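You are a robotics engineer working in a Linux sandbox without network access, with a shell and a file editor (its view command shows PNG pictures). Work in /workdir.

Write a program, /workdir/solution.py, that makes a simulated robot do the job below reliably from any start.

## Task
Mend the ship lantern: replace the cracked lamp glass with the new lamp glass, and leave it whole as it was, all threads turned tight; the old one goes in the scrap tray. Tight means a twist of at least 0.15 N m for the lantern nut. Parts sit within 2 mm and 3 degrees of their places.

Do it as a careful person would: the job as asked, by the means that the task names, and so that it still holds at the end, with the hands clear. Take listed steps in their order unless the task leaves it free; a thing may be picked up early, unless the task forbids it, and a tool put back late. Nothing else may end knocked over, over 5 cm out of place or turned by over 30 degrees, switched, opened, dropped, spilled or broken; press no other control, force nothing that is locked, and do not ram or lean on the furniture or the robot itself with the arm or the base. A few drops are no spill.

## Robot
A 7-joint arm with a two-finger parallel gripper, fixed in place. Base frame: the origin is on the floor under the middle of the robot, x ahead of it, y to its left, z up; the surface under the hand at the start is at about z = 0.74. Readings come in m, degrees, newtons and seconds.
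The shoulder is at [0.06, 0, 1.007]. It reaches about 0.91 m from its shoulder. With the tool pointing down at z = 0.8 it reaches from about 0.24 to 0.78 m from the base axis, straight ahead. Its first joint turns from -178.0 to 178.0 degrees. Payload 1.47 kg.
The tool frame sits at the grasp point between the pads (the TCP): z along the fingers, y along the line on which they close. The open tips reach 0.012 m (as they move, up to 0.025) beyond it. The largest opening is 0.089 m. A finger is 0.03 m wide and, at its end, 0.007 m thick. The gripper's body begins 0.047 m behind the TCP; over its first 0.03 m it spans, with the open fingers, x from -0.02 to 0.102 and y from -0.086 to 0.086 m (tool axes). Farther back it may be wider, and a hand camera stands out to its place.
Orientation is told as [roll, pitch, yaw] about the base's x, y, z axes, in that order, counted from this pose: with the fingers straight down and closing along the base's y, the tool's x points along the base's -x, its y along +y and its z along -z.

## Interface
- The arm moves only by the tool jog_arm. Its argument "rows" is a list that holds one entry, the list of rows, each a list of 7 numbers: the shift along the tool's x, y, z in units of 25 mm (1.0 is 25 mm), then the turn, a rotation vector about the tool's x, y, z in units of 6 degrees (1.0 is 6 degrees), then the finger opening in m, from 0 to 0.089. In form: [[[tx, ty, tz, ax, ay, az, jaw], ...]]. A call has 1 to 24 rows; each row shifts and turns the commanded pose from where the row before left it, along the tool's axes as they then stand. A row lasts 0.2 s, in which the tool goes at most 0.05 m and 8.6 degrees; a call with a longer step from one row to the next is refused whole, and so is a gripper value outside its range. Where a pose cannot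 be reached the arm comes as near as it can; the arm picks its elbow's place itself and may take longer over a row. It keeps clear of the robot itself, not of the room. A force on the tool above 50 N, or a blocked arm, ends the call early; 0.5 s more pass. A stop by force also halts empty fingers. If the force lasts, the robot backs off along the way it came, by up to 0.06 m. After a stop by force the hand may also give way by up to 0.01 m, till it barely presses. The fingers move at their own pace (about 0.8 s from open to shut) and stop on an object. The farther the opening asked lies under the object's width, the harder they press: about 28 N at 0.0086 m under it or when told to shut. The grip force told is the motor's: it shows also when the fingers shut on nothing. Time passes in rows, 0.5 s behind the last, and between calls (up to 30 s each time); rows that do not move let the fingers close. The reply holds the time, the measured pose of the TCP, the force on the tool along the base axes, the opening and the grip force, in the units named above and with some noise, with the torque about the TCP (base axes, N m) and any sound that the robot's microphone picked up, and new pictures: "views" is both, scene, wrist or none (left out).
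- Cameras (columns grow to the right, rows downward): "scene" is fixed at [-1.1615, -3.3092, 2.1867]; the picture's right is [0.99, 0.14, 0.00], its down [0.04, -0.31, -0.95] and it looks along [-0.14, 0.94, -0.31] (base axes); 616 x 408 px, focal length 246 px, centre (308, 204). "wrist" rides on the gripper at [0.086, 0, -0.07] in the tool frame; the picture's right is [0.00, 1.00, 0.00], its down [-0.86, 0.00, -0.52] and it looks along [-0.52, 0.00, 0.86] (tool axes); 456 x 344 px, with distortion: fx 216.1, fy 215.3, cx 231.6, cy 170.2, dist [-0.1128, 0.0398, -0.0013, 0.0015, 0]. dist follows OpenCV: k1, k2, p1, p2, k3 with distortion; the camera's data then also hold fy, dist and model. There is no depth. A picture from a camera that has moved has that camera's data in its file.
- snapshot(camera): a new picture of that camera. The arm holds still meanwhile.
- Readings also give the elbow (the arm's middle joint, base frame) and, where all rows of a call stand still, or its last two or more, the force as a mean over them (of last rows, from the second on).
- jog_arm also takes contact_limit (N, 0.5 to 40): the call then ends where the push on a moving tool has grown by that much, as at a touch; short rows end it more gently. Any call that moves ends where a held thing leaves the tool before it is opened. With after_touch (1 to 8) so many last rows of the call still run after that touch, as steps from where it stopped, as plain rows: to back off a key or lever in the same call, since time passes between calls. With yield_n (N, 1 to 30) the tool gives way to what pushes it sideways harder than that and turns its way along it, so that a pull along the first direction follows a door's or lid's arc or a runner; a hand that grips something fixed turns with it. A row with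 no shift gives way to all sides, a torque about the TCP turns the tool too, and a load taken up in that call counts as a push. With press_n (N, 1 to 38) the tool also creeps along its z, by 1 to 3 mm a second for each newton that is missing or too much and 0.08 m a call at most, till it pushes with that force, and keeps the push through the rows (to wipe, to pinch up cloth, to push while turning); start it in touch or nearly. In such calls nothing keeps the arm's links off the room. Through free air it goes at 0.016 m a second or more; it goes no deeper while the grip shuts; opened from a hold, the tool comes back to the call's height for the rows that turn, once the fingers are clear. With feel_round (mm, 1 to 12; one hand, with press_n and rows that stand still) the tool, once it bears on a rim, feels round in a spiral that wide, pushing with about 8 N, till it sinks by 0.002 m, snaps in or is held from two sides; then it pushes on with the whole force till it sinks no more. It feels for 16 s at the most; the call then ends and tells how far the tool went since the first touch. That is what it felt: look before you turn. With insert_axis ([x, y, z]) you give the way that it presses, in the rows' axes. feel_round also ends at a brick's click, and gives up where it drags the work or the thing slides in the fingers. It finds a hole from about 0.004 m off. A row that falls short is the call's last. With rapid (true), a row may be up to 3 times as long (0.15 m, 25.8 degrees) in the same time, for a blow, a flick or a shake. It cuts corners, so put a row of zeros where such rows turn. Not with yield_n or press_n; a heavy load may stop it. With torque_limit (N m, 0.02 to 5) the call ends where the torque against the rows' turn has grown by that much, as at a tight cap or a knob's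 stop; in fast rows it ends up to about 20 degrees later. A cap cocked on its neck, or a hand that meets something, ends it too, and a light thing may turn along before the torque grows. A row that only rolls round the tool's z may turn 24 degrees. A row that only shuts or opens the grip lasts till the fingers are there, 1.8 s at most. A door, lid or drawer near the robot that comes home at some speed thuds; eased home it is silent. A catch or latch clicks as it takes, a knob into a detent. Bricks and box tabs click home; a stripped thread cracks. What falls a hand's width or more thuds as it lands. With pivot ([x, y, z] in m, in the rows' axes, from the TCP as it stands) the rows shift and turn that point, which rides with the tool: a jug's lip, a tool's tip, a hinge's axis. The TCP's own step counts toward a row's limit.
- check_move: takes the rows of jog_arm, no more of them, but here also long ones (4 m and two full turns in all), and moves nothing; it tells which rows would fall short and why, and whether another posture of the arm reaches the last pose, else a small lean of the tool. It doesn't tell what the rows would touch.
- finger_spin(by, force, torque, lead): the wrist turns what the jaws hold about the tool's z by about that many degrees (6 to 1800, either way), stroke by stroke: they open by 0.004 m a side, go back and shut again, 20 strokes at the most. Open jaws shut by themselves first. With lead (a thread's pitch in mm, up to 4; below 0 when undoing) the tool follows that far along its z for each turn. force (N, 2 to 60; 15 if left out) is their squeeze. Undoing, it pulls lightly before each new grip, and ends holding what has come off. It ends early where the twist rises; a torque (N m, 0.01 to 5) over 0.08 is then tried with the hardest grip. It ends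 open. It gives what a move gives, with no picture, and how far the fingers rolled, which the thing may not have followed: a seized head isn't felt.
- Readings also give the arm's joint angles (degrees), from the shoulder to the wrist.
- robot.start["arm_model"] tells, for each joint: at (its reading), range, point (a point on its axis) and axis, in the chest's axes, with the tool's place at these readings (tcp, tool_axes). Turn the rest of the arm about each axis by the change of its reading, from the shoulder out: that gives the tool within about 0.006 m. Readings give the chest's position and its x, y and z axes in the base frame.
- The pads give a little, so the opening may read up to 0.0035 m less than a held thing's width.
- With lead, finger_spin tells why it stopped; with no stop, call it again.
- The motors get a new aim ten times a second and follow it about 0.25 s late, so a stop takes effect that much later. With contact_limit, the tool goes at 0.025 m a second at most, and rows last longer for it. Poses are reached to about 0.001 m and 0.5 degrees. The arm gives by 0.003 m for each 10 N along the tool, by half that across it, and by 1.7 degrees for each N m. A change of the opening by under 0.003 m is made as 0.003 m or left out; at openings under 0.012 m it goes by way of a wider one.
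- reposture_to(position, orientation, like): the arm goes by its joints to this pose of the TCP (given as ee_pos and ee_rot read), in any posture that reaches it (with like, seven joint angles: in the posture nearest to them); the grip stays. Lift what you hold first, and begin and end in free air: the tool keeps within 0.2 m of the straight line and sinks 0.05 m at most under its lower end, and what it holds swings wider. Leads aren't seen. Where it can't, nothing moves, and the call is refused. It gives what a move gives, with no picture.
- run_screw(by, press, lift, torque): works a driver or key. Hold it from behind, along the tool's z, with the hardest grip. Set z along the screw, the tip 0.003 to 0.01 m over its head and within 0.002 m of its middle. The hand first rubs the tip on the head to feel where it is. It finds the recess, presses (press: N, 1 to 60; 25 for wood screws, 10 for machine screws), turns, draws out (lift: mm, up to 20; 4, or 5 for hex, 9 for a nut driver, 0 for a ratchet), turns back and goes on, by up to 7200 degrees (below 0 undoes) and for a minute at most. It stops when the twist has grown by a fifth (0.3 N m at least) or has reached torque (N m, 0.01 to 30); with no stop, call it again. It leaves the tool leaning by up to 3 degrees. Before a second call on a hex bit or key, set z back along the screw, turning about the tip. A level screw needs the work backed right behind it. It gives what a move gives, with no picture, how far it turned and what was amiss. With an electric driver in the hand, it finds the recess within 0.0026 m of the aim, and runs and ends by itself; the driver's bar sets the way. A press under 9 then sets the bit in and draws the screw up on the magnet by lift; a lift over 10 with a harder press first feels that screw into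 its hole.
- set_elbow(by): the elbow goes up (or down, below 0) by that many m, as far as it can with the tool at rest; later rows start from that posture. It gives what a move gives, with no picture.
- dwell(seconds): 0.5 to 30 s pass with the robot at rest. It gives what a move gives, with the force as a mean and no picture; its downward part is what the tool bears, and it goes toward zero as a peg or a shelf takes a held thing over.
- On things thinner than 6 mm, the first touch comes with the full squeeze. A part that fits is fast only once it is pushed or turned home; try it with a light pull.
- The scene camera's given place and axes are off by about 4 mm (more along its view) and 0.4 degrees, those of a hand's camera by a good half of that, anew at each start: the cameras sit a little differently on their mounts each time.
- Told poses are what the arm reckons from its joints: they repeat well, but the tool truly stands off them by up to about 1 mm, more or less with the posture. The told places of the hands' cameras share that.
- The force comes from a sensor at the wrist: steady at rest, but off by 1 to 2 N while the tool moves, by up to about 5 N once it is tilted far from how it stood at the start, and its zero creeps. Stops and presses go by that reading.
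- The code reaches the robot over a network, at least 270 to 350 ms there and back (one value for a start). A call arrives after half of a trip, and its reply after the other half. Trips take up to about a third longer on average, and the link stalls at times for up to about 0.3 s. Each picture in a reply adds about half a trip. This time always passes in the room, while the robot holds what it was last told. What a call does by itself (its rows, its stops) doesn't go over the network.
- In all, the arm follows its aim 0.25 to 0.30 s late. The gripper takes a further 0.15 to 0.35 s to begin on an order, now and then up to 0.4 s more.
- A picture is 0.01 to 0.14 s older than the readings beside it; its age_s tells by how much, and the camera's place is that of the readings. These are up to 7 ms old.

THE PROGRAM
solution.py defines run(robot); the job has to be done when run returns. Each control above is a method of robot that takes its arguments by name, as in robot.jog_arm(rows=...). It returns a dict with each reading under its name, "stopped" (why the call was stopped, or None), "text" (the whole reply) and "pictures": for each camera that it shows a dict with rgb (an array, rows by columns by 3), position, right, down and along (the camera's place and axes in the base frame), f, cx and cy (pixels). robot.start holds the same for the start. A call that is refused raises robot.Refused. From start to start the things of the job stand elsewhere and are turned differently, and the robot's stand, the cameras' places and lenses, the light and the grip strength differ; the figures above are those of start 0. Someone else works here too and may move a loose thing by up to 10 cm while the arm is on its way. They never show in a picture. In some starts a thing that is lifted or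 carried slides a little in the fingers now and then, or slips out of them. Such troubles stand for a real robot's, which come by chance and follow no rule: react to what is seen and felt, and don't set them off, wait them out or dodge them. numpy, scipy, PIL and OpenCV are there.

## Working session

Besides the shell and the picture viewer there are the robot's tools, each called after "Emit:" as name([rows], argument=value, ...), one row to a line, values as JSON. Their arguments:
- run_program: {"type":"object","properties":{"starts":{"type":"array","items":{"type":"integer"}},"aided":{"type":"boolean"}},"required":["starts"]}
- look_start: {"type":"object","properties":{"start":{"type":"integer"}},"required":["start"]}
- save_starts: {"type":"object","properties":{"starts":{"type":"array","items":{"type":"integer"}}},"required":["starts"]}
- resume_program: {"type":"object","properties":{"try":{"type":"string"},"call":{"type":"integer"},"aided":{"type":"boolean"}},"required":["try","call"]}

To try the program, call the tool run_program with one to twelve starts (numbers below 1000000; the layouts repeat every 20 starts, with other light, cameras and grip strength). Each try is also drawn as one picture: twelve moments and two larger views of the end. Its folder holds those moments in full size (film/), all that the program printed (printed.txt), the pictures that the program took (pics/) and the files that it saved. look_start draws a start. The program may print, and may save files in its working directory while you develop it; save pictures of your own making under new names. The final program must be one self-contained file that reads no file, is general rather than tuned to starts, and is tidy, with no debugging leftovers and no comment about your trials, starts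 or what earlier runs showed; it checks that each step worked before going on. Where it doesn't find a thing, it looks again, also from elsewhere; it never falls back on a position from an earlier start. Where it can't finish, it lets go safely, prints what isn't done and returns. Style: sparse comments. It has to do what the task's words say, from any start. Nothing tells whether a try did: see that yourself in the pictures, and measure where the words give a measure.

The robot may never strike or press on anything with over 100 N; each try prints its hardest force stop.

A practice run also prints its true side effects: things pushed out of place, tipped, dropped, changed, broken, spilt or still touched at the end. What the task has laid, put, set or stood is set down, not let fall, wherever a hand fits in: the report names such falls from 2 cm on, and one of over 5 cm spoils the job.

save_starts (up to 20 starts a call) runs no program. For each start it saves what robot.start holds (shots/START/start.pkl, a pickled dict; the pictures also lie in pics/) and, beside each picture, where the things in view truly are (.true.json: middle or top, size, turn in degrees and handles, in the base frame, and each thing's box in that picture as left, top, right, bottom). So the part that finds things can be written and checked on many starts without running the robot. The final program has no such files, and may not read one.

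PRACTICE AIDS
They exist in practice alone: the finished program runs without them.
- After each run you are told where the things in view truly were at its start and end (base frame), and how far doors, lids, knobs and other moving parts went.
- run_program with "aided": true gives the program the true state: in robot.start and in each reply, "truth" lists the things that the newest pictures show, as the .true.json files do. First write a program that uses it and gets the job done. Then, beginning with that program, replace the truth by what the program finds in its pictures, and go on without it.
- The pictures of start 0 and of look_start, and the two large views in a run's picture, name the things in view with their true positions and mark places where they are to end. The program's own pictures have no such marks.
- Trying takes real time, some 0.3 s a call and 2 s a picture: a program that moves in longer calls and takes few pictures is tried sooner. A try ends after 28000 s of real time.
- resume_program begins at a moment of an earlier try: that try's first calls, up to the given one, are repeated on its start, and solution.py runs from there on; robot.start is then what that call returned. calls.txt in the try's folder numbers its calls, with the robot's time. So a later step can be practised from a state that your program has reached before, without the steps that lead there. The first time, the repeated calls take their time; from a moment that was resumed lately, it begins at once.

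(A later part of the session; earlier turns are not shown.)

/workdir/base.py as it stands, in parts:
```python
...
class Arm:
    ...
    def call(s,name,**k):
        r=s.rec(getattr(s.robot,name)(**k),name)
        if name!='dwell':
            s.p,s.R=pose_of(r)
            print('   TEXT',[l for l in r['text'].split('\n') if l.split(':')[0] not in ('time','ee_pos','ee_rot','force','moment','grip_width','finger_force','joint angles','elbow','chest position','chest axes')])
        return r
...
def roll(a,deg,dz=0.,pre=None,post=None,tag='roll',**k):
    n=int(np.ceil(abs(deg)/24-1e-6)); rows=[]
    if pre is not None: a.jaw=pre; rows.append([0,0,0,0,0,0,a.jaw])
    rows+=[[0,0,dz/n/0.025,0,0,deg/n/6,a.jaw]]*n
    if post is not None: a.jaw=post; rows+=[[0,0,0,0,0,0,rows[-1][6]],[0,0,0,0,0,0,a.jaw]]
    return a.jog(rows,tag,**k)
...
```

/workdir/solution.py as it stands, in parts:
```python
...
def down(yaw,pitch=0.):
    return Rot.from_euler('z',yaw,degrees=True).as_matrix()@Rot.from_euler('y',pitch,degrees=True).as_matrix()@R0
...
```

View /workdir/my/a.png

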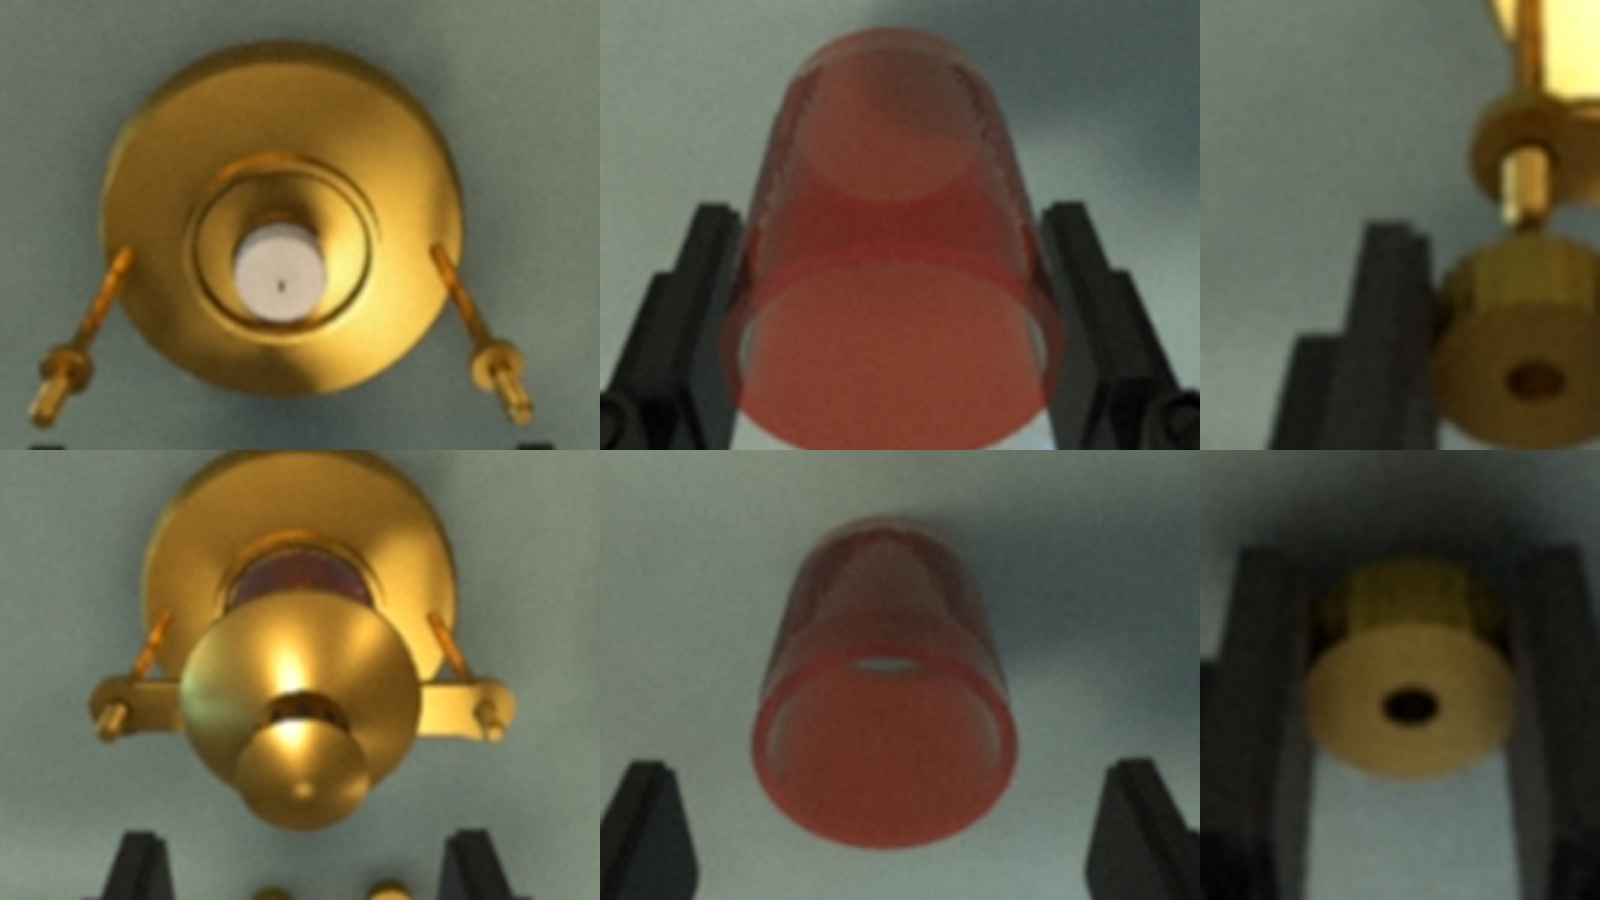

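```bash
cd /workdir; cat > src_head.py <<'EOF'
"""Replace the cracked glass of a ship lantern.

All parts are found by fitting their outlines in the wrist camera's pictures.
Poses are 4x4 matrices in the base frame; a part's origin is the middle of its underside.
"""
import cv2
import numpy as np
from scipy.ndimage import gaussian_filter1d
from scipy.spatial.transform import Rotation

UP = np.array([0.0, 0.0, 1.0])


def frame(position=(0, 0, 0), yaw=0.0, pitch=0.0):
    pose = np.eye(4)
    pose[:3, :3] = Rotation.from_euler("yz", [pitch, yaw], degrees=True).as_matrix()
    pose[:3, 3] = position
    return pose


def nudge(step):
    pose = np.eye(4)
    pose[:3, :3] = Rotation.from_rotvec(step[3:]).as_matrix()
    pose[:3, 3] = step[:3]
    return pose


def shifted(pose, by):
    return frame(by) @ pose


def place(pose, points):
    return np.asarray(points)[..., :3] @ pose[:3, :3].T + pose[:3, 3]


def inverse(pose):
    return np.linalg.inv(pose)


def heading(vector):
    return np.degrees(np.arctan2(vector[1], vector[0]))


def toward(angle):
    return np.array([np.cos(np.radians(angle)), np.sin(np.radians(angle)), 0.0])


def wrapped(angle, period=360.0):
    return (angle + period / 2) % period - period / 2


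def tilt(pose):
    return np.degrees(np.arccos(np.clip(pose[2, 2], -1, 1)))


def apart(a, b):
    return np.linalg.norm(a[:2, 3] - b[:2, 3])


def drum(*profile, x=0.0):
    """Corners of a convex turned solid, from (radius, height) pairs in mm."""
    angle = np.linspace(0, 2 * np.pi, 64, endpoint=False)
    rings = [np.c_[x + r * np.cos(angle), r * np.sin(angle), np.full(64, z)] for r, z in profile]
    return np.concatenate(rings) / 1000


def block(xs, ys, zs):
    return np.array([(x, y, z) for x in xs for y in ys for z in zs]) / 1000

EOF
cat > src_vision.py <<'EOF'

def ramp(value, low, high):
    return np.clip((value - low) / (high - low), 0, 1).astype(np.float32)


def chroma(rgb):
    soft = cv2.GaussianBlur(rgb.astype(np.float32), (0, 0), 0.8) + 6
    return np.log(soft[..., 0] / soft[..., 1]), np.log(soft[..., 2] / soft[..., 1]), soft


class Camera:
    """The wrist camera: its place on the hand, its error there and the colour of the table."""

    def __init__(self, picture, tool):
        self.mount = inverse(tool) @ self.told(picture)
        self.error = np.zeros(6)
        red, blue, _ = chroma(picture["rgb"])
        rows, columns = red.shape
        middle = np.s_[rows // 10:rows // 2, columns // 4:columns * 2 // 3]
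        self.table_colour = np.median(red[middle]), np.median(blue[middle])

    @staticmethod
    def told(picture):
        pose = frame(picture["position"])
        axes = np.c_[picture["right"], picture["down"], picture["along"]]
        pose[:3, :3] = Rotation.from_matrix(axes).as_matrix()
        return pose


class View:
    """One picture, freed of distortion, with a map of how brassy, red, blue or table-like it is."""

    BORDER = 30

    def __init__(self, camera, picture, opening):
        self.camera = camera
        self.told = camera.told(picture)
        self.tool = self.told @ inverse(camera.mount)
        self.focus = np.array([picture["f"], picture.get("fy", picture["f"])])
        self.centre = np.array([picture["cx"], picture["cy"]]) + self.BORDER
        lens = np.array([[self.focus[0], 0, picture["cx"]], [0, self.focus[1], picture["cy"]], [0, 0, 1]])
        ideal = lens.copy()
        ideal[:2, 2] = self.centre
        rows, columns = picture["rgb"].shape[:2]
        size = (columns + 2 * self.BORDER, rows + 2 * self.BORDER)
        distortion = np.array(picture.get("dist", np.zeros(5)), float)
        xs, ys = cv2.initUndistortRectifyMap(lens, distortion, None, ideal, size, cv2.CV_32FC1)
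        rgb = cv2.remap(picture["rgb"], xs, ys, cv2.INTER_CUBIC, borderMode=cv2.BORDER_REPLICATE)
        self.clear = (xs > 2) & (xs < columns - 3) & (ys > 2) & (ys < rows - 3)
        self.clear &= ~self.cover([(hand_shape(opening), self.tool)])

        red, blue, self.rgb = chroma(rgb)
        red, blue = red - camera.table_colour[0], blue - camera.table_colour[1]
        lit = ramp(self.rgb.max(axis=2), 25, 40)
        glare = ramp(self.rgb[..., 0], 215, 245) * ramp(red, 0.0, 0.08)
        self.maps = {
            "brass": np.maximum(ramp(-blue, 0.15, 0.65) * ramp(0.45 - blue * 0.5 - red, -0.1, 0.1) * lit, glare),
            "red": ramp(red, 0.1, 0.45) * ramp(red + blue * 0.7, -0.05, 0.15) * lit,
            "blue": ramp(blue, 0.3, 0.55) * ramp(self.rgb[..., 2], 45, 65),
            "table": ramp(-red, -0.2, -0.1) * ramp(blue, -0.3, -0.2) * ramp(-blue, -0.5, -0.35) * lit,
        }

    @property
    def pose(self):
        return self.told @ nudge(self.camera.error)

    def project(self, points, eye=None):
        seen = place(inverse(self.pose if eye is None else eye), points)
        return seen[..., :2] / np.maximum(seen[..., 2:], 0.005) * self.focus + self.centre

    def at_height(self, pixels, z):
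        pixels, eye = np.asarray(pixels, float), self.pose
        flat = (pixels - self.centre) / self.focus
        ray = np.concatenate([flat, np.ones_like(flat[..., :1])], axis=-1) @ eye[:3, :3].T
        return eye[:3, 3] + ray * (z - eye[2, 3]) / np.minimum(ray[..., 2:], -1e-3)

    def cover(self, bodies):
        mask = np.zeros(self.clear.shape, np.uint8)
        for shape, pose in bodies:
            eye = inverse(pose) @ self.pose
            for solid in shape.solids:
                hull = cv2.convexHull(np.round(self.project(solid, eye) * 8).astype(np.int32))
                cv2.fillConvexPoly(mask, hull, 1, shift=3)
        return mask > 0

    def rim(self, solid, pose):
        """Points along the outline of a convex solid, with their pixels and outward normals."""
        pixels = self.project(place(pose, solid))
        order = cv2.convexHull(pixels.astype(np.float32), returnPoints=False)[:, 0]
        loop = np.append(order, order[0])
        run = np.append(0, np.cumsum(np.linalg.norm(np.diff(pixels[loop], axis=0), axis=1)))
        stops = np.linspace(0, run[-1], int(np.clip(run[-1] / 1.5, 12, 240)), endpoint=False)
        points = np.stack([np.interp(stops, run, column) for column in solid[loop].T], axis=1)
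        side = np.clip(np.searchsorted(run, stops, side="right") - 1, 0, len(order) - 1)
        along = pixels[loop[side + 1]] - pixels[loop[side]]
        normals = np.c_[along[:, 1], -along[:, 0]] / (np.linalg.norm(along, axis=1)[:, None] + 1e-9)
        spots = self.project(place(pose, points))
        normals *= np.sign(np.sum(normals * (spots - pixels.mean(axis=0)), axis=1))[:, None]
        return points, spots, normals

    def edges(self, shape, pose, others, reach):
        """Pair points of the shape's outline with the edges found within reach (pixels) of them."""
        hidden = self.cover(others) | ~self.clear
        taken = self.cover([(shape, pose)]) | hidden
        found = []
        for solids, blocked, kind in ((shape.outline, taken, "outline"), (shape.holes, hidden, "hole"),
                                      (shape.creases, hidden, "crease")):
            if not solids:
                continue
            points, spots, normals = map(np.concatenate, zip(*(self.rim(s, pose) for s in solids)))
            free = (sample(blocked, spots + 2 * normals, 1) < 0.3) & (sample(blocked, spots + 4 * normals, 1) < 0.3)
            free &= sample(hidden, spots - normals, 1) < 0.3
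            if free.any():
                points, spots, normals = points[free], spots[free], normals[free]
                offsets, weights = self.cross(spots, normals, reach, kind, shape.colour)
                found.append((points, spots + normals * offsets[:, None], normals, weights))
        return [np.concatenate(part) for part in zip(*found)]

    def cross(self, spots, normals, reach, kind, colour):
        steps = np.arange(-reach - 3, reach + 3.01, 0.5)
        line = spots[:, None] + normals[:, None] * steps[:, None]
        slope = gaussian_filter1d(sample(self.rgb, line), 1.2, axis=1, order=1, mode="nearest") * 2
        strength = np.linalg.norm(slope, axis=2)
        if kind == "outline":
            likeness = sample(self.maps[colour], line)
            gate = np.clip(np.roll(likeness, 4, axis=1) - np.roll(likeness, -4, axis=1), 0, 1)
        else:
            gate = (slope.sum(axis=2) > 0) * 1.0 if kind == "hole" else np.ones_like(strength)
        peak = (strength >= np.roll(strength, 1, axis=1)) & (strength > np.roll(strength, -1, axis=1))
        score = peak * gate * np.sqrt(strength) * np.exp(-0.5 * (steps / reach) ** 2) * (np.abs(steps) <= reach)
        rows, best = np.arange(len(spots)), np.clip(score.argmax(axis=1), 1, len(steps) - 2)
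        before, top, after = (strength[rows, best + k] for k in (-1, 0, 1))
        offsets = steps[best] + 0.25 * np.clip((after - before) / (2 * top - before - after + 1e-6), -1, 1)
        return offsets, (score[rows, best] > 0) * ramp(top, 2.5, 10) * ramp(gate[rows, best], 0.1, 0.5)


def sample(image, pixels, outside=0):
    grid = np.atleast_3d(pixels).astype(np.float32) if pixels.ndim == 3 else pixels[:, None].astype(np.float32)
    values = cv2.remap(image.astype(np.float32), grid[..., 0], grid[..., 1], cv2.INTER_LINEAR, borderValue=outside)
    return values if pixels.ndim == 3 else values[:, 0]


def fit(views, shape, pose, slack, others=(), reaches=(6, 4, 3, 2, 2), camera_slack=None):
    """Fit a pose to the edges in the views; slack is how far each of its six freedoms may be off.

    With camera_slack the camera's error is fitted too. Returns the pose and the share of edges that agree.
    """
    camera = views[0].camera
    spread = np.r_[slack, np.zeros(6) if camera_slack is None else camera_slack]
    free = np.flatnonzero(spread)
    state = np.r_[np.zeros(6), camera.error]
    start, share = pose, 0.0

    def misses(values, pairs):
        body = start @ nudge(values[:6])
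        return np.concatenate([
            np.sum((view.project(place(body, points), view.told @ nudge(values[6:])) - spots) * normals, axis=1)
            for view, (points, spots, normals, _) in pairs])

    for reach in reaches:
        pairs = [(view, view.edges(shape, pose, others, reach)) for view in views]
        pairs = [pair for pair in pairs if pair[1]]
        if sum(len(found[0]) for _, found in pairs) < 12:
            return pose, 0.0
        weights = np.concatenate([found[3] for _, found in pairs])
        for _ in range(4):
            miss = misses(state, pairs)
            slopes = np.stack([misses(state + np.eye(12)[k] * 1e-5, pairs) - miss for k in free], axis=1) / 1e-5
            trust = weights / (1 + (miss / (0.25 * reach)) ** 2)
            prior = 1 / spread[free] ** 2
            state[free] -= np.linalg.solve(slopes.T * trust @ slopes + np.diag(prior),
                                           slopes.T @ (trust * miss) + prior * state[free])
        pose, camera.error = start @ nudge(state[:6]), state[6:].copy()
        share = np.mean((np.abs(misses(state, pairs)) < 1.0) & (weights > 0.2))
    return pose, share

EOF
cat > dims.py <<'EOF'
import pickle,sys
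exec(open('src_head.py').read())
class Shape:
    def __init__(s,colour,outline,filling=(),holes=(),creases=()):
        s.colour=colour; s.outline=list(outline); s.solids=list(outline)+list(filling); s.holes=list(holes); s.creases=list(creases)
def hand_shape(opening):
    half=opening*500; tip=np.interp(opening,[0,.025,.04,.056,.07,.089],[24.5,25.3,24.3,21.9,18.7,12.3])
    S=[block((-25,38),(-60,60),(-60,-44))]
    for s in (-1,1):
        S+=[block((-16,16),(s*(half-0.5),s*(half+7.5)),(tip-50,tip+0.5)),block((-16,16),(s*half,s*(half+11)),(tip-50,tip-17)),
            np.r_[block((-18,18),(s*(half+2),s*(half+20)),(tip-52,tip-38)),block((-18,18),(s*12,s*62),(-50,-45))]]
    return Shape('',S)
exec(open('src_vision.py').read())
def tool_of(pos,rot):
    T=frame(pos); T[:3,:3]=Rotation.from_euler('xyz',rot,degrees=True).as_matrix()@np.diag([-1.,1,-1]); return T
st=pickle.load(open('shots/0/start.pkl','rb'))
cam=Camera(st['pictures']['wrist'],tool_of(st['ee_pos'],st['ee_rot']))
def views(run,tags):
    L=pickle.load(open(f'runs/{run}/log.pkl','rb'))
    return [View(cam,l['pics']['wrist'],l['w']) for l in L if l['tag'] in tags]
def draw(v,bodies,s=3,box=None,fitted=True):
    im=cv2.resize(np.clip(v.rgb-6,0,255).astype(np.uint8)[:,:,::-1],None,fx=s,fy=s,interpolation=cv2.INTER_CUBIC)
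    P=[]
    for sh,T in bodies:
        for so in sh.solids+sh.holes+sh.creases:
            _,sp,_=v.rim(so,T); P.append(sp)
            for q in sp[::2]: cv2.circle(im,tuple(np.round(((q+.5)*s-.5)*8).astype(int)),4,(255,255,0),-1,cv2.LINE_AA,3)
    P=np.concatenate(P); c=(P.min(0)+P.max(0))/2; h=(P.max(0)-P.min(0)).max()/2+8
    M=np.array([[1,0,-(c[0]-h)*s],[0,1,-(c[1]-h)*s]])*(500/(2*h*s))
    return cv2.warpAffine(im,M,(500,500),flags=cv2.INTER_AREA)
def save(ims,nc=3):
    ims=list(ims)
    while len(ims)%nc: ims.append(ims[0]*0)
    cv2.imwrite('my/a.png',np.vstack([np.hstack(ims[i:i+nc]) for i in range(0,len(ims),nc)]))
EOF
cat > dims2.py <<'EOF'
exec(open('dims.py').read())
D=dict(rb=66,hb=9,rb2=63,hb2=24,rod=2.5,rodx=53,rs=5.5,zs0=95,zs1=100,rh=35,zh0=93,zh1=100,rc=12.5,zc=117,rcap=16,zcap=138,zapex=146,re=9,ze0=100,ze1=104,we=7,rn=12.3,zn0=106,ztop=118,rhole=2.9,rear=3.6,rg=28,hg=75)
def build(d,kind):
    g=type('g',(),d)
    X=(-g.rodx,g.rodx)
    base=[drum((g.rb,0),(g.rb,g.hb)),drum((g.rb2,g.hb),(g.rb2,g.hb2))]
    rods=[drum((g.rod,g.hb2),(g.rod,g.ztop),x=x) for x in X]+[drum((g.rs,g.zs0),(g.rs,g.zs1),x=x) for x in X]
    hood=[drum((g.rh,g.zh0),(g.rh,g.zh1),(g.rc,g.zc)),drum((g.rc,g.zc),(g.rc,g.zcap)),drum((g.rcap,g.zcap),(0.1,g.zapex)),block(X,(-g.we,g.we),(g.ze0,g.ze1))]+[drum((g.re,g.ze0),(g.re,g.ze1),x=x) for x in X]
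    nuts=[drum((g.rn,g.zn0),(g.rn,g.ztop),x=x) for x in X]
    glass=[drum((28,24),(28,99))]
    if kind=='whole': return Shape('brass',base+rods+hood+nuts,glass)
    if kind=='hooded': return Shape('brass',base+rods+hood,glass)
    if kind=='glassed': return Shape('brass',base+rods,glass)
    if kind=='bare': return Shape('brass',base+rods,[drum((13,24),(13,60))])
    if kind=='hood': return Shape('brass',hood,holes=[drum((g.rear,g.ze1),x=x) for x in X])
    if kind=='nut': return Shape('brass',[drum((g.rn,g.zn0),(g.rn,g.ztop))],holes=[drum((g.rhole,g.ztop))],creases=[drum((g.rn,g.ztop))])
    if kind=='glass': return Shape('red',[drum((g.rg,0),(g.rg,g.hg))])
K=[k for k in D if k not in ('ztop','hg','zc','ze0')]
def rich(kind):
    s=build(D,kind); ds=[build({**D,k:D[k]+1},kind) for k in K]
    for f in ('outline','holes','creases'):
        setattr(s,f,[np.hstack([so]+[getattr(d,f)[i]-so for d in ds]) for i,so in enumerate(getattr(s,f))])
    return s
Z=0.74
G=[('whole',frame((.4128,-.5392,Z),-143.2),views('002_start0','abcdef')+views('007_start0',['above'])[:1]+views('003_start0',['s1','s2']),[]),
   ('bare',frame((.412,-.539,Z),-143),views('008_start0',['seat37','seat127','seat217']),[]),
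   ('glassed',frame((.412,-.539,Z),-143),views('007_start0',['glass_above','glass_above2'])+views('008_start0',['g0','n9']),[]),
   ('hooded',frame((.412,-.539,Z),-143),views('009_start0',['h6','h7']),[]),
   ('hood',frame((.181,-.502,Z-.093),-142),views('008_start0',['h0']),[]),
   ('nut',frame((.32,-.39,Z-.104),0),views('008_start0',['e2'])+views('009_start0',['p0']),[]),
   ('nut',frame((.271,-.433,Z-.104),0),views('007_start0',['parked','parked_above'])[2:],[]),
   ('glass',frame((.646,-.327,Z),0),views('002_start0','g')+views('008_start0',['n0','n1']),[])]
G=[list(g) for g in G]
n=len(K); x=np.zeros(n+6+3*len(G)+2)
for it,reach in enumerate((7,6,5,4,3,3,2,2,2,2)):
    x[:]=0; x[n:n+6]=cam.error; x[-2:]=extra if it else 0
    Ms=[]
    for gi,(kind,T,vs,o) in enumerate(G):
        sh=rich(kind)
        for v in vs:
            e=v.edges(sh,T,[],reach)
            if e: Ms.append((gi,v,e))
    def res(x):
        out=[]
        for gi,v,(P,sp,no,w) in Ms:
            q=P[:,:3]+np.einsum('nkj,k->nj',P[:,3:].reshape(len(P),n,3),x[:n])
            b=x[n+6+3*gi:][:3]; T=G[gi][1]@nudge(np.r_[b[0],b[1],0,0,0,b[2]])
            uv=v.project(place(T,q),v.told@nudge(x[n:n+6])); uv=uv+x[-2:]*0
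            out.append(np.sum((uv-sp)*no,1))
        return np.concatenate(out)
    W=np.concatenate([m[2][3] for m in Ms])
    for j in range(3):
        r=res(x); J=np.stack([(res(x+np.eye(len(x))[k]*1e-5)-r)/1e-5 for k in range(len(x))],1)
        t=W/(1+(r/(.25*reach))**2); pr=np.r_[np.full(n,1/1.**2),[1/.003**2]*3,[1/.005**2]*3,np.full(3*len(G),100.),1,1]
        x-=np.linalg.solve(J.T*t@J+np.diag(pr),J.T@(t*r)+pr*x)
    for k,dv in zip(K,x): D[k]+=dv
    cam.error=x[n:n+6].copy(); extra=x[-2:].copy()
    for gi,g in enumerate(G):
        b=x[n+6+3*gi:][:3]; g[1]=g[1]@nudge(np.r_[b[0],b[1],0,0,0,b[2]])
r=res(x)
print({k:round(float(v),1) for k,v in D.items()}); print('cam',np.round(cam.error[:3]*1000,2),np.round(np.degrees(cam.error[3:]),2))
for g in G: print(g[0],np.round(g[1][:2,3],4),round(heading(g[1][:3,0]),2))
i=0
for gi,v,e in Ms:
    m=len(e[0]); rr=r[i:i+m][e[3]>.2]; i+=m
    print(G[gi][0],m,len(rr),'med %.2f mad %.2f'%(np.median(rr),np.median(abs(rr))),end=' | ')
save([draw(G[g][2][k],[(build(D,G[g][0]),G[g][1])]) for g,k in ((0,1),(0,7),(1,1),(4,0),(6,0),(7,2))])
EOF
time python3 dims2.py
```

```text
{'rb': 65.6, 'hb': 8.4, 'rb2': 61.4, 'hb2': 23.1, 'rod': 2.5, 'rodx': 52.9, 'rs': 6.2, 'zs0': 94.7, 'zs1': 98.5, 'rh': 34.8, 'zh0': 98.9, 'zh1': 103.7, 'rc': 12.8, 'zc': 117.0, 'rcap': 15.9, 'zcap': 139.7, 'zapex': 145.7, 're': 9.0, 'ze0': 100.0, 'ze1': 103.0, 'we': 8.2, 'rn': 11.8, 'zn0': 106.6, 'ztop': 118.0, 'rhole': 2.8, 'rear': 3.1, 'rg': 27.6, 'hg': 75.0}
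cam [-0.47 -0.06 -0.15] [0.21 0.27 0.39]
whole [ 0.4136 -0.5383] -143.48
bare [ 0.413  -0.5378] -142.71
glassed [ 0.413  -0.5378] -142.9
hooded [ 0.4128 -0.5378] -143.43
hood [ 0.1811 -0.5006] -142.64
nut [ 0.3203 -0.3889] 5.97
nut [ 0.2719 -0.4321] -0.8
glass [ 0.6465 -0.3265] 0.74
whole 298 291 med -0.02 mad 0.31 | whole 432 432 med -0.05 mad 0.37 | whole 349 341 med -0.06 mad 0.36 | whole 430 418 med 0.04 mad 0.27 | whole 306 284 med 0.07 mad 0.38 | whole 582 543 med -0.04 mad 0.28 | whole 416 386 med -0.03 mad 0.38 | whole 547 466 med -0.13 mad 0.28 | whole 420 331 med 0.09 mad 0.42 | bare 364 360 med 0.06 mad 0.22 | bare 409 407 med 0.09 mad 0.22 | bare 369 366 med -0.17 mad 0.32 | glassed 334 333 med 0.01 mad 0.24 | glassed 285 281 med -0.05 mad 0.25 | glassed 283 272 med 0.08 mad 0.23 | glassed 283 280 med 0.07 mad 0.22 | hooded 366 366 med 0.01 mad 0.18 | hooded 333 321 med 0.09 mad 0.25 | hood 265 263 med 0.30 mad 0.38 | nut 128 120 med 0.03 mad 0.20 | nut 138 138 med 0.03 mad 0.17 | nut 190 189 med 0.02 mad 0.18 | nut 139 138 med 0.06 mad 0.26 | glass 207 203 med 0.09 mad 0.28 | glass 161 155 med 0.02 mad 0.20 | glass 213 182 med -0.10 mad 0.15 | 
real	0m6.982s
user	0m10.005s
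sys	0m0.268s
```

View /workdir/my/a.png

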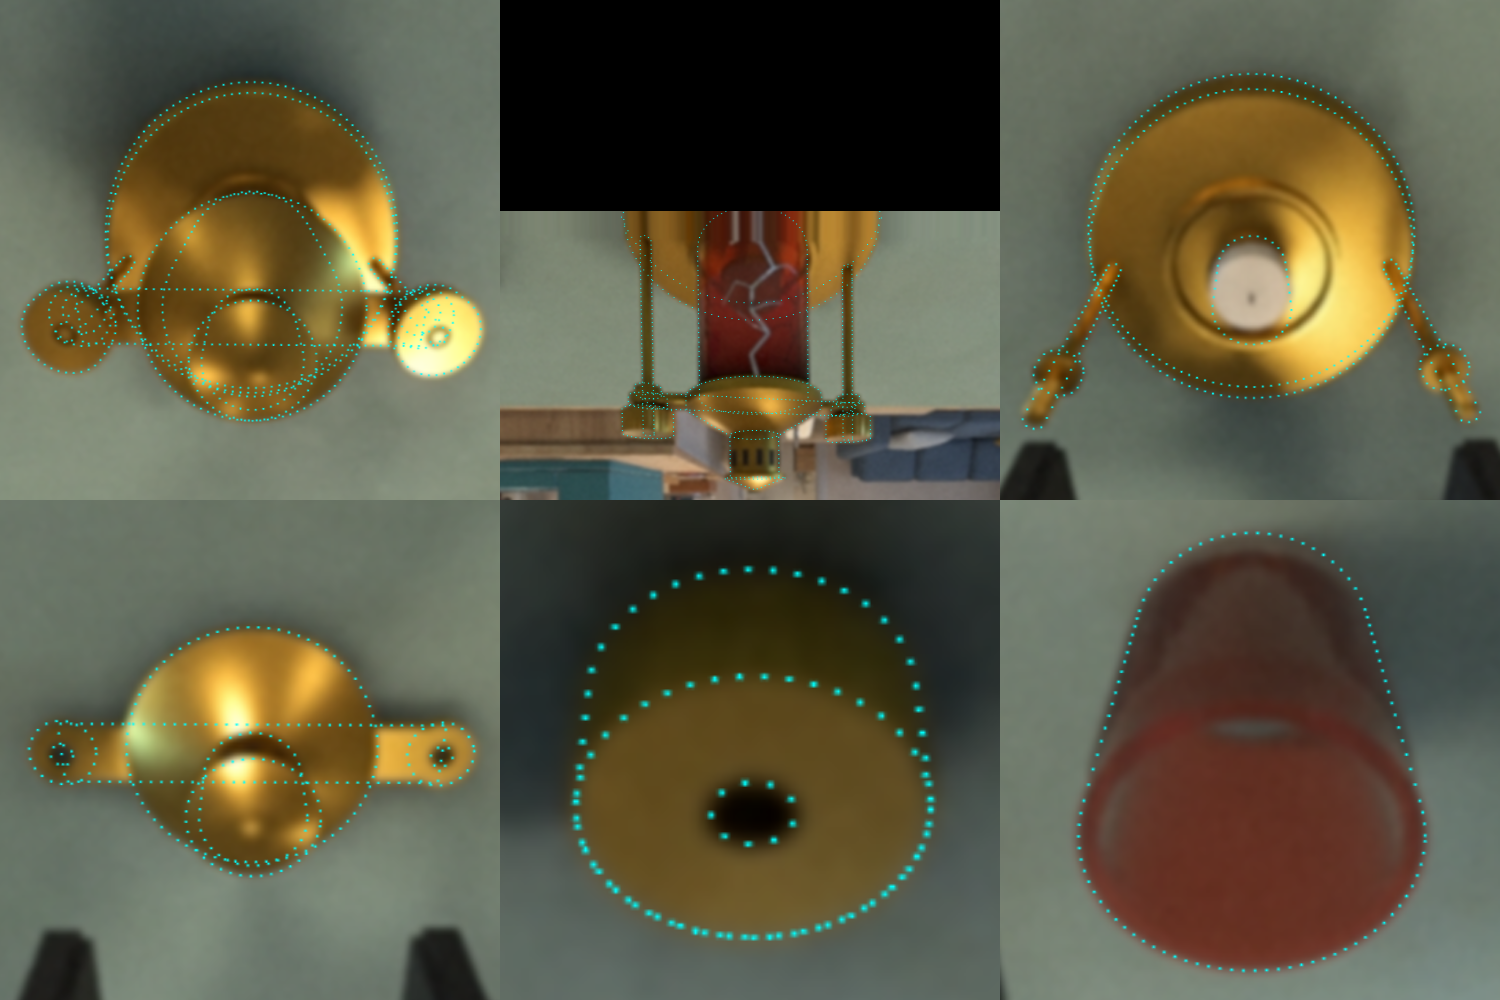

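```bash
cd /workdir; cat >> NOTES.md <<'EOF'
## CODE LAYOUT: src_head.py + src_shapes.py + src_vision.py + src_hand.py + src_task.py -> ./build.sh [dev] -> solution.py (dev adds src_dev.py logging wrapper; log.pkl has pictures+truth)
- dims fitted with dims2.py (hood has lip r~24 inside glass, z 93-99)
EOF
cat > src_shapes.py <<'EOF'

class Shape:
    """Convex solids: outline ones give edges, filling ones only hide; holes and creases are inner edges."""

    def __init__(self, colour, outline, filling=(), holes=(), creases=()):
        self.colour = colour
        self.outline, self.holes, self.creases = list(outline), list(holes), list(creases)
        self.solids = self.outline + list(filling)
        corners = np.concatenate(self.solids)
        self.height = corners[:, 2].max()
        self.radius = np.linalg.norm(corners[:, :2], axis=1).max()

    def joined(self, bodies):
        outline, filling = list(self.outline), self.solids[len(self.outline):]
        for shape, pose in bodies:
            for solid in shape.solids:
                gives_edges = shape.colour == self.colour and any(solid is s for s in shape.outline)
                (outline if gives_edges else filling).append(place(pose, solid))
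        return Shape(self.colour, outline, filling)


RODS = (-53, 53)
ROD_TOP = 0.118
THREAD = 0.006
PITCH = 0.001
TRAY_FLOOR = 0.004
GLASS_SEAT = frame((0, 0, 0.024))
HOOD_SEAT = frame((0, 0, 0.093))
NUT_SEATS = [frame((x / 1000, 0, 0.104)) for x in RODS]

LANTERN = Shape(
    "brass",
    [drum((65.7, 0), (65.7, 8.4)), drum((61.5, 8.4), (61.5, 23.3))]
    + [drum((2.5, 23), (2.5, 118), x=x) for x in RODS]
    + [drum((6.2, 94.8), (6.2, 98.7), x=x) for x in RODS],
    filling=[drum((32, 23), (32, 30)), drum((13, 23), (13, 62)), drum((1, 62), (1, 68))])
HOOD = Shape(
    "brass",
    [drum((34.8, 6), (34.8, 10.7), (12.8, 24)), drum((12.8, 24), (12.8, 45)),
     drum((15.9, 45.5), (15.9, 46.7), (0.5, 52.7)), block(RODS, (-8.2, 8.2), (6.5, 10))]
    + [drum((9, 6.5), (9, 10), x=x) for x in RODS],
    filling=[drum((24, 0), (24, 6))],
    holes=[drum((3.2, 10), x=x) for x in RODS])
NUT = Shape("brass", [drum((11.8, 2.6), (11.8, 14))], filling=[drum((7, 0), (7, 2.6))],
            holes=[drum((2.8, 14))], creases=[drum((11.8, 14))])
GLASS = Shape("red", [drum((27.7, 0), (27.7, 75))])
TRAY = Shape("blue", [np.concatenate([drum((8, 0), (8, 28))[::4] + corner
                                      for corner in block((-62, 62), (-52, 52), (0,))])])

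PALM = block((-25, 38), (-60, 60), (-60, -44))
GRIPPER_BODY = [block((-21, 102), (-65, 65), (-77, -47)), block((-50, 110), (-65, 65), (-200, -77))]


def tip_length(opening):
    """How far the finger tips reach beyond the TCP."""
    return np.interp(opening, [0, 0.025, 0.04, 0.056, 0.07, 0.089], [0.0245, 0.0253, 0.0243, 0.0219, 0.0187, 0.0123])


def fingers(opening):
    half, tip = opening * 500, tip_length(opening) * 1000
    solids = []
    for side in (-1, 1):
        solids += [block((-16, 16), (side * (half - 0.5), side * (half + 7.5)), (tip - 50, tip + 0.5)),
                   block((-16, 16), (side * half, side * (half + 11)), (tip - 50, tip - 17)),
                   np.r_[block((-18, 18), (side * (half + 2), side * (half + 20)), (tip - 52, tip - 38)),
                         block((-18, 18), (side * 12, side * max(62, half + 42)), (-50, -45))]]
    return solids

EOF
python3 - <<'EOF'
s=open('src_vision.py').read()
s=s.replace("self.cover([(hand_shape(opening), self.tool)])","self.cover([(Shape(None, fingers(opening) + [PALM]), self.tool)])")
s=s.replace('''    def rim(self, solid, pose):''','''    def table_top(self):
        """Mask of the table top with all that stands on it."""
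        count, labels, stats, _ = cv2.connectedComponentsWithStats(
            cv2.morphologyEx(np.uint8((self.maps["table"] > 0.5) & self.clear), cv2.MORPH_OPEN, np.ones((7, 7))))
        mask = np.zeros(self.clear.shape, np.uint8)
        if count > 1:
            largest = 1 + stats[1:, cv2.CC_STAT_AREA].argmax()
            cv2.fillConvexPoly(mask, cv2.convexHull(cv2.findNonZero(np.uint8(labels == largest))), 1)
        return mask > 0

    def likeness(self, shape):
        if shape.radius > 0.064 and shape.colour == "brass":
            return np.maximum(self.maps["brass"], self.maps["red"])
        return self.maps[shape.colour]

    def match(self, shape, pose, others, reach=16):
        """Slide the shape's silhouette over the picture; returns the best pose and its contrast."""
        inside = self.cover([(shape, pose)])
        if not inside.any():
            return pose, 0.0
        around = (cv2.dilate(np.uint8(inside), np.ones((9, 9))) > 0) & ~inside
        x, y, w, h = cv2.boundingRect(np.uint8(around | inside))
        valid = np.float32(self.clear & ~self.cover(others))
        window = np.s_[y:y + h + 2 * reach, x:x + w + 2 * reach]
        seen, alike = (np.pad(layer, reach)[window] for layer in (valid, valid * self.likeness(shape)))
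        means = []
        for mask in (inside, around):
            template = np.float32(mask[y:y + h, x:x + w])
            area = cv2.matchTemplate(seen, template, cv2.TM_CCORR)
            means.append(cv2.matchTemplate(alike, template, cv2.TM_CCORR) / np.maximum(area, 0.5 * template.sum() + 1))
        score = means[0] - means[1]
        row, column = np.unravel_index(score.argmax(), score.shape)
        middle = place(pose, UP * shape.height / 2)
        moved = self.at_height(self.project(middle) + (column - reach, row - reach), middle[2])
        return shifted(pose, moved - middle), score.max()

    def blobs(self, shape, others, z):
        """Places on the table where a patch has the shape's colour and roughly its size."""
        known = cv2.dilate(np.uint8(self.cover(others)), np.ones((5, 5))) > 0
        mask = np.uint8((self.likeness(shape) > 0.7) & self.clear & self.table_top() & ~known)
        _, _, stats, centres = cv2.connectedComponentsWithStats(cv2.morphologyEx(mask, cv2.MORPH_CLOSE, np.ones((5, 5))))
        places = []
        for area, centre in zip(stats[1:, cv2.CC_STAT_AREA], centres[1:]):
            if area >= 15:
                spot = self.at_height(centre, z + shape.height / 3) * (1, 1, 0) + UP * z
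                if 0.15 < area / (self.cover([(shape, frame(spot))]).sum() + 1) < 2.5:
                    places.append(spot)
        return places

    def rim(self, solid, pose):''')
s=s.replace('''    grid = np.atleast_3d(pixels).astype(np.float32) if pixels.ndim == 3 else pixels[:, None].astype(np.float32)
''','''    grid = np.float32(pixels if pixels.ndim == 3 else pixels[:, None])
''')
open('src_vision.py','w').write(s)
EOF
cat > src_hand.py <<'EOF'

FLIP = np.diag([-1.0, 1.0, -1.0, 1.0])
ARM_SPAN = 0.649
WRIST_ABOVE_TCP = 0.2467
WRIST_OFFSET = 0.076
ROLL_LIMIT = 161


class Trouble(Exception):
    """A step did not work."""


class Slipped(Trouble):
    """The fingers have lost what they held."""


def downward(position, yaw, lean=0.0):
    """A tool pose with the fingers down; a positive lean raises the camera's side."""
    return frame(position, yaw, lean) @ FLIP


def yaw_of(tool):
    return heading(tool[:3, 1]) - 90


class Hand:
    def __init__(self, robot):
        self.robot = robot
        self.reading = robot.start
        self.aim = self.pose
        self.jaw = min(self.opening, 0.089)
        self.holds = None
        self.shoulder = np.add(self.reading["chest position"], self.reading["arm_model"]["point"][1])

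    @property
    def pose(self):
        pose = frame(self.reading["ee_pos"])
        pose[:3, :3] = Rotation.from_euler("xyz", self.reading["ee_rot"], degrees=True).as_matrix()
        return pose @ FLIP

    @property
    def opening(self):
        return self.reading["grip_width"]

    def bearing(self, position):
        return heading(position - self.shoulder)

    def wrist_roll(self, tool):
        """The last joint's angle at this pose, with the elbow up."""
        return wrapped(180 + self.bearing(tool[:3, 3] - WRIST_ABOVE_TCP * tool[:3, 2]) - yaw_of(tool))

    def spare_reach(self, tool):
        wrist = tool[:3, 3] - WRIST_ABOVE_TCP * tool[:3, 2] - self.shoulder
        along = wrist @ tool[:3, 2]
        return ARM_SPAN - np.hypot(along, np.linalg.norm(wrist - along * tool[:3, 2]) - WRIST_OFFSET)

    def can_take(self, tool, spare=0.002):
        return self.spare_reach(tool) >= spare and abs(self.wrist_roll(tool)) <= ROLL_LIMIT

    def within_reach(self, tool):
        for _ in range(4):
            tool = shifted(tool, toward(self.bearing(tool[:3, 3])) * min(self.spare_reach(tool) - 0.001, 0))
        return tool

    def line(self, start, goal, step=0.01, turn=4.0):
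        """Poses from start to goal; the wrist turns the way that its range allows."""
        first, last = yaw_of(start), yaw_of(goal)
        swing = wrapped(self.bearing(goal[:3, 3]) - self.bearing(start[:3, 3]))
        about = swing + self.wrist_roll(start) - self.wrist_roll(goal)
        yaw = about + wrapped(last - first - about)
        leans = [Rotation.from_matrix((frame(yaw=-y) @ p @ FLIP)[:3, :3]).as_rotvec()
                 for y, p in ((first, start), (last, goal))]
        shift = goal[:3, 3] - start[:3, 3]
        angle = np.hypot(yaw, np.degrees(np.linalg.norm(leans[1] - leans[0])))
        count = int(np.ceil(max(np.linalg.norm(shift) / step, angle / turn, 1e-6)))
        return [frame(start[:3, 3] + shift * t, first + yaw * t)
                @ nudge(np.r_[0, 0, 0, leans[0] + (leans[1] - leans[0]) * t]) @ FLIP
                for t in np.linspace(0, 1, count + 1)]

    def jog(self, rows, **limits):
        """Run rows of (shift in m, turn in degrees, opening); returns whether the call stopped early."""
        scaled = [[*(np.array(row[:3]) / 0.025), *(np.array(row[3:6]) / 6), row[6]] for row in rows]
        self.reading = self.robot.jog_arm(rows=[np.array(scaled, float).tolist()], views="none", **limits)
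        start = self.aim
        for row in rows:
            self.aim = self.aim @ nudge(np.r_[row[:3], np.radians(row[3:6])])
        stopped = bool(self.reading["stopped"])
        if stopped and "contact_limit" in limits:
            way = self.aim[:3, 3] - start[:3, 3]
            share = (self.pose[:3, 3] - start[:3, 3]) @ way / (way @ way + 1e-12)
            self.aim[:3, 3] = start[:3, 3] + way * share
        miss = inverse(self.aim) @ self.pose
        if np.linalg.norm(miss[:3, 3]) > 0.003 or np.degrees(Rotation.from_matrix(miss[:3, :3]).magnitude()) > 1.5:
            self.aim = self.pose
        if self.holds and self.opening < self.holds - 0.005:
            self.holds = None
            raise Slipped("it slipped out of the fingers")
        if stopped and not limits:
            raise Trouble(self.reading["stopped"])
        return stopped

    def follow(self, poses, **limits):
        rows = []
        for before, after in zip([self.aim] + poses, poses):
            step = inverse(before) @ after
            rows.append([*step[:3, 3], *Rotation.from_matrix(step[:3, :3]).as_rotvec(degrees=True), self.jaw])
        return any(self.jog(rows[k:k + 24], **limits) for k in range(0, len(rows), 24))

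    def move(self, goal, step=0.02, **limits):
        return self.follow(self.line(self.aim, goal, step, 8.0)[1:], **limits)

    def move_along(self, corners, step):
        fine = [pose for a, b in zip([self.aim] + corners, corners) for pose in self.line(a, b, step / 4, 2.0)[1:]]
        poses = [self.aim]
        for pose, following in zip(fine, fine[1:]):
            change = inverse(poses[-1]) @ following
            if np.linalg.norm(change[:3, 3]) > step or Rotation.from_matrix(change[:3, :3]).magnitude() > 0.145:
                poses.append(pose)
        self.follow(poses[1:] + fine[-1:])

    def rise(self, by, step=0.01):
        self.move(self.within_reach(shifted(self.aim, UP * by)), step)

    def feel_down(self, goal, beyond, force=2.5, step=0.002):
        """Go down through the goal until something is touched; returns the height left above the goal."""
        end = shifted(goal, -UP * beyond)
        last = np.inf
        for _ in range(4):
            stopped = self.move(end, step, contact_limit=force)
            left = self.pose[2, 3] - goal[2, 3]
            if not stopped or left < 0.001 or last - left < 0.0007:
                break
            last = left
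        return left

    def roll_rows(self, angle, sink=0.0, rate=24.0):
        count = max(1, int(np.ceil(abs(angle) / rate)))
        return [[0, 0, sink / count, 0, 0, angle / count, self.jaw]] * count

    def jaw_rows(self, opening):
        self.jaw = opening
        return [[0, 0, 0, 0, 0, 0, opening]]

    def roll_to(self, angle):
        if abs(angle - self.wrist_roll(self.aim)) > 1:
            self.jog(self.roll_rows(angle - self.wrist_roll(self.aim)))

    def open(self, opening):
        self.holds = None
        if opening != self.jaw:
            self.jog(self.jaw_rows(opening))

    def grip(self, width, squeeze=0.011):
        self.jog(self.jaw_rows(width - squeeze))
        if abs(self.opening - width) > 0.004:
            raise Trouble("the fingers did not close on it")
        self.holds = width

    def rest(self):
        self.reading = self.robot.dwell(seconds=0.5)
        return np.array(self.reading.get("mean force", self.reading["force"]))

EOF
cat > src_task.py <<'EOF'

SLIDE = np.array([0.01, 0.01, 0, 0, 0, 0])
SLIDE_AND_TURN = np.array([0.01, 0.01, 0, 0, 0, 0.1])
STROKE = 320.0
TIGHT = 0.22


class Part:
    """A thing of the job. width and opening are for the fingers; depth is the TCP's height on it."""

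    def __init__(self, name, shape, width=0.0, opening=0.0, depth=0.0, seat=None):
        self.name, self.shape = name, shape
        self.width, self.opening, self.depth = width, opening, depth
        self.seat = seat
        self.mounted = seat is not None
        self.pose = None


class Bench:
    """Knows where things are, looks for them and moves the hand between them."""

    def __init__(self, robot):
        self.robot = robot
        self.hand = Hand(robot)
        picture = robot.start["pictures"]["wrist"]
        self.camera = Camera(picture, self.hand.pose)
        self.overviews = [View(self.camera, picture, self.hand.opening)]
        self.table = 0.74
        self.lantern = Part("lantern", LANTERN)
        self.tray = Part("scrap tray", TRAY)
        self.old = Part("cracked glass", GLASS, 0.0555, 0.076, 0.071, GLASS_SEAT)
        self.new = Part("new glass", GLASS, 0.0555, 0.076, 0.071, GLASS_SEAT)
        self.new.mounted = False
        self.hood = Part("hood", HOOD, 0.0316, 0.052, 0.054, HOOD_SEAT)
        self.nuts = [Part("nut", NUT, 0.024, 0.038, 0.029, seat) for seat in NUT_SEATS]
        self.parts = [self.lantern, self.tray, self.old, self.new, self.hood, *self.nuts]
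        self.held = self.in_hand = None

    def where(self, part):
        if part is self.held:
            return self.hand.pose @ self.in_hand
        if part.mounted:
            return None if self.lantern.pose is None else self.lantern.pose @ part.seat
        return part.pose

    def bodies(self, *without):
        return [(p.shape, self.where(p)) for p in self.parts if p not in without and self.where(p) is not None]

    def look(self):
        return View(self.camera, self.robot.snapshot(camera="wrist")["pictures"]["wrist"], self.hand.opening)

    def model(self, part, rough=False):
        """The shape to fit for a part, and the bodies that may hide it."""
        if part is not self.lantern:
            return part.shape, self.bodies(part)
        riders = [p for p in self.parts if p.mounted and (rough or p.shape is NUT)]
        return LANTERN.joined([(p.shape, p.seat) for p in riders]), self.bodies(part, *riders)

    def measure(self, part, views, most=0.012):
        """Refine the pose of a part that should be where it was; returns whether it is."""
        shape, others = self.model(part)
        before = self.where(part)
        pose, share = fit(views, shape, before, SLIDE if shape in (NUT, GLASS) else SLIDE_AND_TURN, others)
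        if share < 0.55 or apart(pose, before) > most:
            return False
        part.pose = pose
        return True

    def spot(self, part, view):
        """Search one picture for a part; returns whether it was found."""
        shape, others = self.model(part, rough=True)
        last_yaw = 0.0 if part.pose is None else heading(part.pose[:3, 0])
        yaws = [last_yaw] if shape in (NUT, GLASS) else last_yaw + np.arange(-90, 90, 10)
        found = []
        for spot in view.blobs(shape, others, self.table):
            spot = view.match(shape, frame(spot, last_yaw), others, 30)[0][:3, 3]
            pose, score = max((view.match(shape, frame(spot, yaw), others) for yaw in yaws), key=lambda m: m[1])
            if score > 0.4:
                pose, share = fit([view], shape, pose, SLIDE if len(yaws) == 1 else SLIDE_AND_TURN, others)
                if share > 0.55:
                    found.append((score + share - (0 if part.pose is None else 3 * apart(pose, part.pose)), pose))
        if found:
            part.pose = max(found, key=lambda item: item[0])[1]
        return bool(found)

    def overview(self, bearing, distance=0.56):
        position = self.hand.shoulder * (1, 1, 0) + toward(bearing) * distance + UP * (self.table + 0.33)
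        self.hand.open(0.089)
        self.travel(downward(position, bearing + 180, 27))
        self.overviews.append(self.look())
        return self.overviews[-1]

    def find(self, *parts):
        """Look down on the table from one place after another until all these parts are found."""
        missing = list(parts)
        known = [p.pose[:3, 3] for p in (*parts, self.lantern) if p.pose is not None]
        middle = self.hand.bearing(known[0] if known else self.table_middle())
        for turn, distance in ((0, 0.56), (-22, 0.56), (22, 0.56), (0, 0.36), (-35, 0.42), (35, 0.42), (0, 0.66)):
            view = self.overview(middle + turn, distance)
            missing = [part for part in missing if not self.spot(part, view)]
            if not missing:
                return
        raise Trouble(f"the {missing[0].name} is not to be seen")

    def table_middle(self):
        view = self.overviews[0]
        spots = view.blobs(self.model(self.lantern, rough=True)[0], [], self.table)
        if spots:
            return spots[0]
        return view.at_height(np.argwhere(view.table_top())[:, ::-1].mean(axis=0), self.table)

    def obstacles(self, *without):
        """Rows of (x, y, radius, top) for upright cylinders around the things."""
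        rows = []
        for shape, pose in self.bodies(self.held, *without):
            for solid in shape.solids:
                corners = place(pose, solid)
                centre, radius = cv2.minEnclosingCircle(np.float32(corners[:, :2] * 1000))
                rows.append([centre[0] / 1000, centre[1] / 1000, radius / 1000, corners[:, 2].max()])
        return np.array(rows).reshape(-1, 4)

    def shortfall(self, tool, obstacles, opening, margin, above_table):
        """How much higher the hand and its load have to be to clear the table and the obstacles."""
        solids = fingers(opening) + GRIPPER_BODY
        if self.held:
            solids += [place(self.in_hand, solid) for solid in self.held.shape.solids]
        need = -np.inf
        for solid in solids:
            corners = place(tool, solid)
            bottom = corners[:, 2].min()
            need = max(need, self.table + above_table - bottom)
            footprint = cv2.convexHull(np.float32(corners[:, :2] * 1000))
            for x, y, radius, top in obstacles[obstacles[:, 3] + margin - bottom > need]:
                if cv2.pointPolygonTest(footprint, (x * 1000, y * 1000), True) > -1000 * (radius + margin):
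                    need = max(need, top + margin - bottom)
        return need

    def travel(self, *goals):
        """Go up, over and down to the last goal. A load stays as low as the things on the way allow."""
        hand = self.hand
        corners = [hand.aim, *goals]
        path = [pose for a, b in zip(corners, corners[1:]) for pose in hand.line(a, b, 0.01, 8.0)]
        obstacles = self.obstacles()
        margin, above_table, step = (0.009, 0.016, 0.018) if self.held else (0.015, 0.16, 0.036)
        heights = np.array([p[2, 3] + self.shortfall(p, obstacles, hand.opening, margin, above_table) for p in path])
        heights[[0, -1]] = np.maximum(heights[[0, -1]], [path[0][2, 3], path[-1][2, 3]])
        index = np.arange(len(path))
        slope = 0.012 if self.held else 0.0
        heights = (heights - slope * np.maximum(np.abs(index - index[:, None]) - 1, 0)).max(axis=1)
        if not self.held:
            safe = max(p[2, 3] + self.shortfall(p, obstacles, hand.opening, margin, above_table) for p in path)
            heights = np.maximum(np.linspace(path[0][2, 3], path[-1][2, 3], len(path)), safe)
        raised = [shifted(pose, UP * (z - pose[2, 3])) for pose, z in zip(path, heights)]
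        hand.move_along([hand.within_reach(pose) for pose in raised + path[-1:]], step)

    def free_spot(self, part):
        """A clear place on the table for a part, near the lantern and well within reach."""
        centre = self.lantern.pose[:3, 3]
        best = None
        for distance in np.arange(0.2, 0.36, 0.02):
            for angle in range(0, 360, 8):
                spot = centre + toward(angle) * distance
                reach = np.linalg.norm((spot - self.hand.shoulder)[:2])
                room = min(np.linalg.norm((pose[:3, 3] - spot)[:2]) - shape.radius - shape.height / 2
                           for shape, pose in self.bodies(part))
                if not 0.36 < reach < 0.6 or room < part.shape.radius + 0.045:
                    continue
                ring = spot + np.array([toward(a) * r for a in range(0, 360, 30) for r in (0.02, 0.07)])
                on_table = np.max([sample(v.maps["table"] * v.clear, v.project(ring)) for v in self.overviews], axis=0)
                cost = np.linalg.norm((spot - self.where(part)[:3, 3])[:2]) + 0.6 * reach
                if on_table.min() > 0.5 and (best is None or cost < best[0]):
                    best = cost, spot
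        if best is None:
            raise Trouble(f"there is no room for the {part.name}")
        return best[1]


class Repair(Bench):
    """The steps of the job."""

    def survey(self):
        self.find(self.lantern, self.tray, self.new)
        self.nuts.sort(key=lambda nut: np.linalg.norm(self.where(nut)[:3, 3] - self.hand.shoulder))

    def calibrate(self):
        """Find the camera's error from views all round the near nut, and the table's height by touch."""
        hand, nut = self.hand, self.nuts[0]
        above = self.where(nut)[:3, 3] + UP * 0.075
        self.travel(downward(above, hand.bearing(above) + 180 + 135))
        views = []
        for roll in (-135, -45, 45, 135):
            hand.roll_to(roll)
            views.append(self.look())
            if len(views) == 1 and not self.measure(self.lantern, views, 0.015):
                raise Trouble("the lantern is not where it was")
        shape, others = self.model(self.lantern, rough=True)
        camera_slack = [0.003] * 3 + [0.005] * 3
        pose, share = fit(views, shape, self.lantern.pose, SLIDE_AND_TURN + (0, 0, 0.002, 0, 0, 0), others,
                          camera_slack=camera_slack)
        if share < 0.55:
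            raise Trouble("the lantern could not be measured")
        self.lantern.pose = pose
        hand.open(0.0)
        touch = downward(self.where(nut)[:3, 3] + UP * (NUT.height + tip_length(0.0)), yaw_of(hand.aim))
        hand.move(shifted(touch, UP * 0.011))
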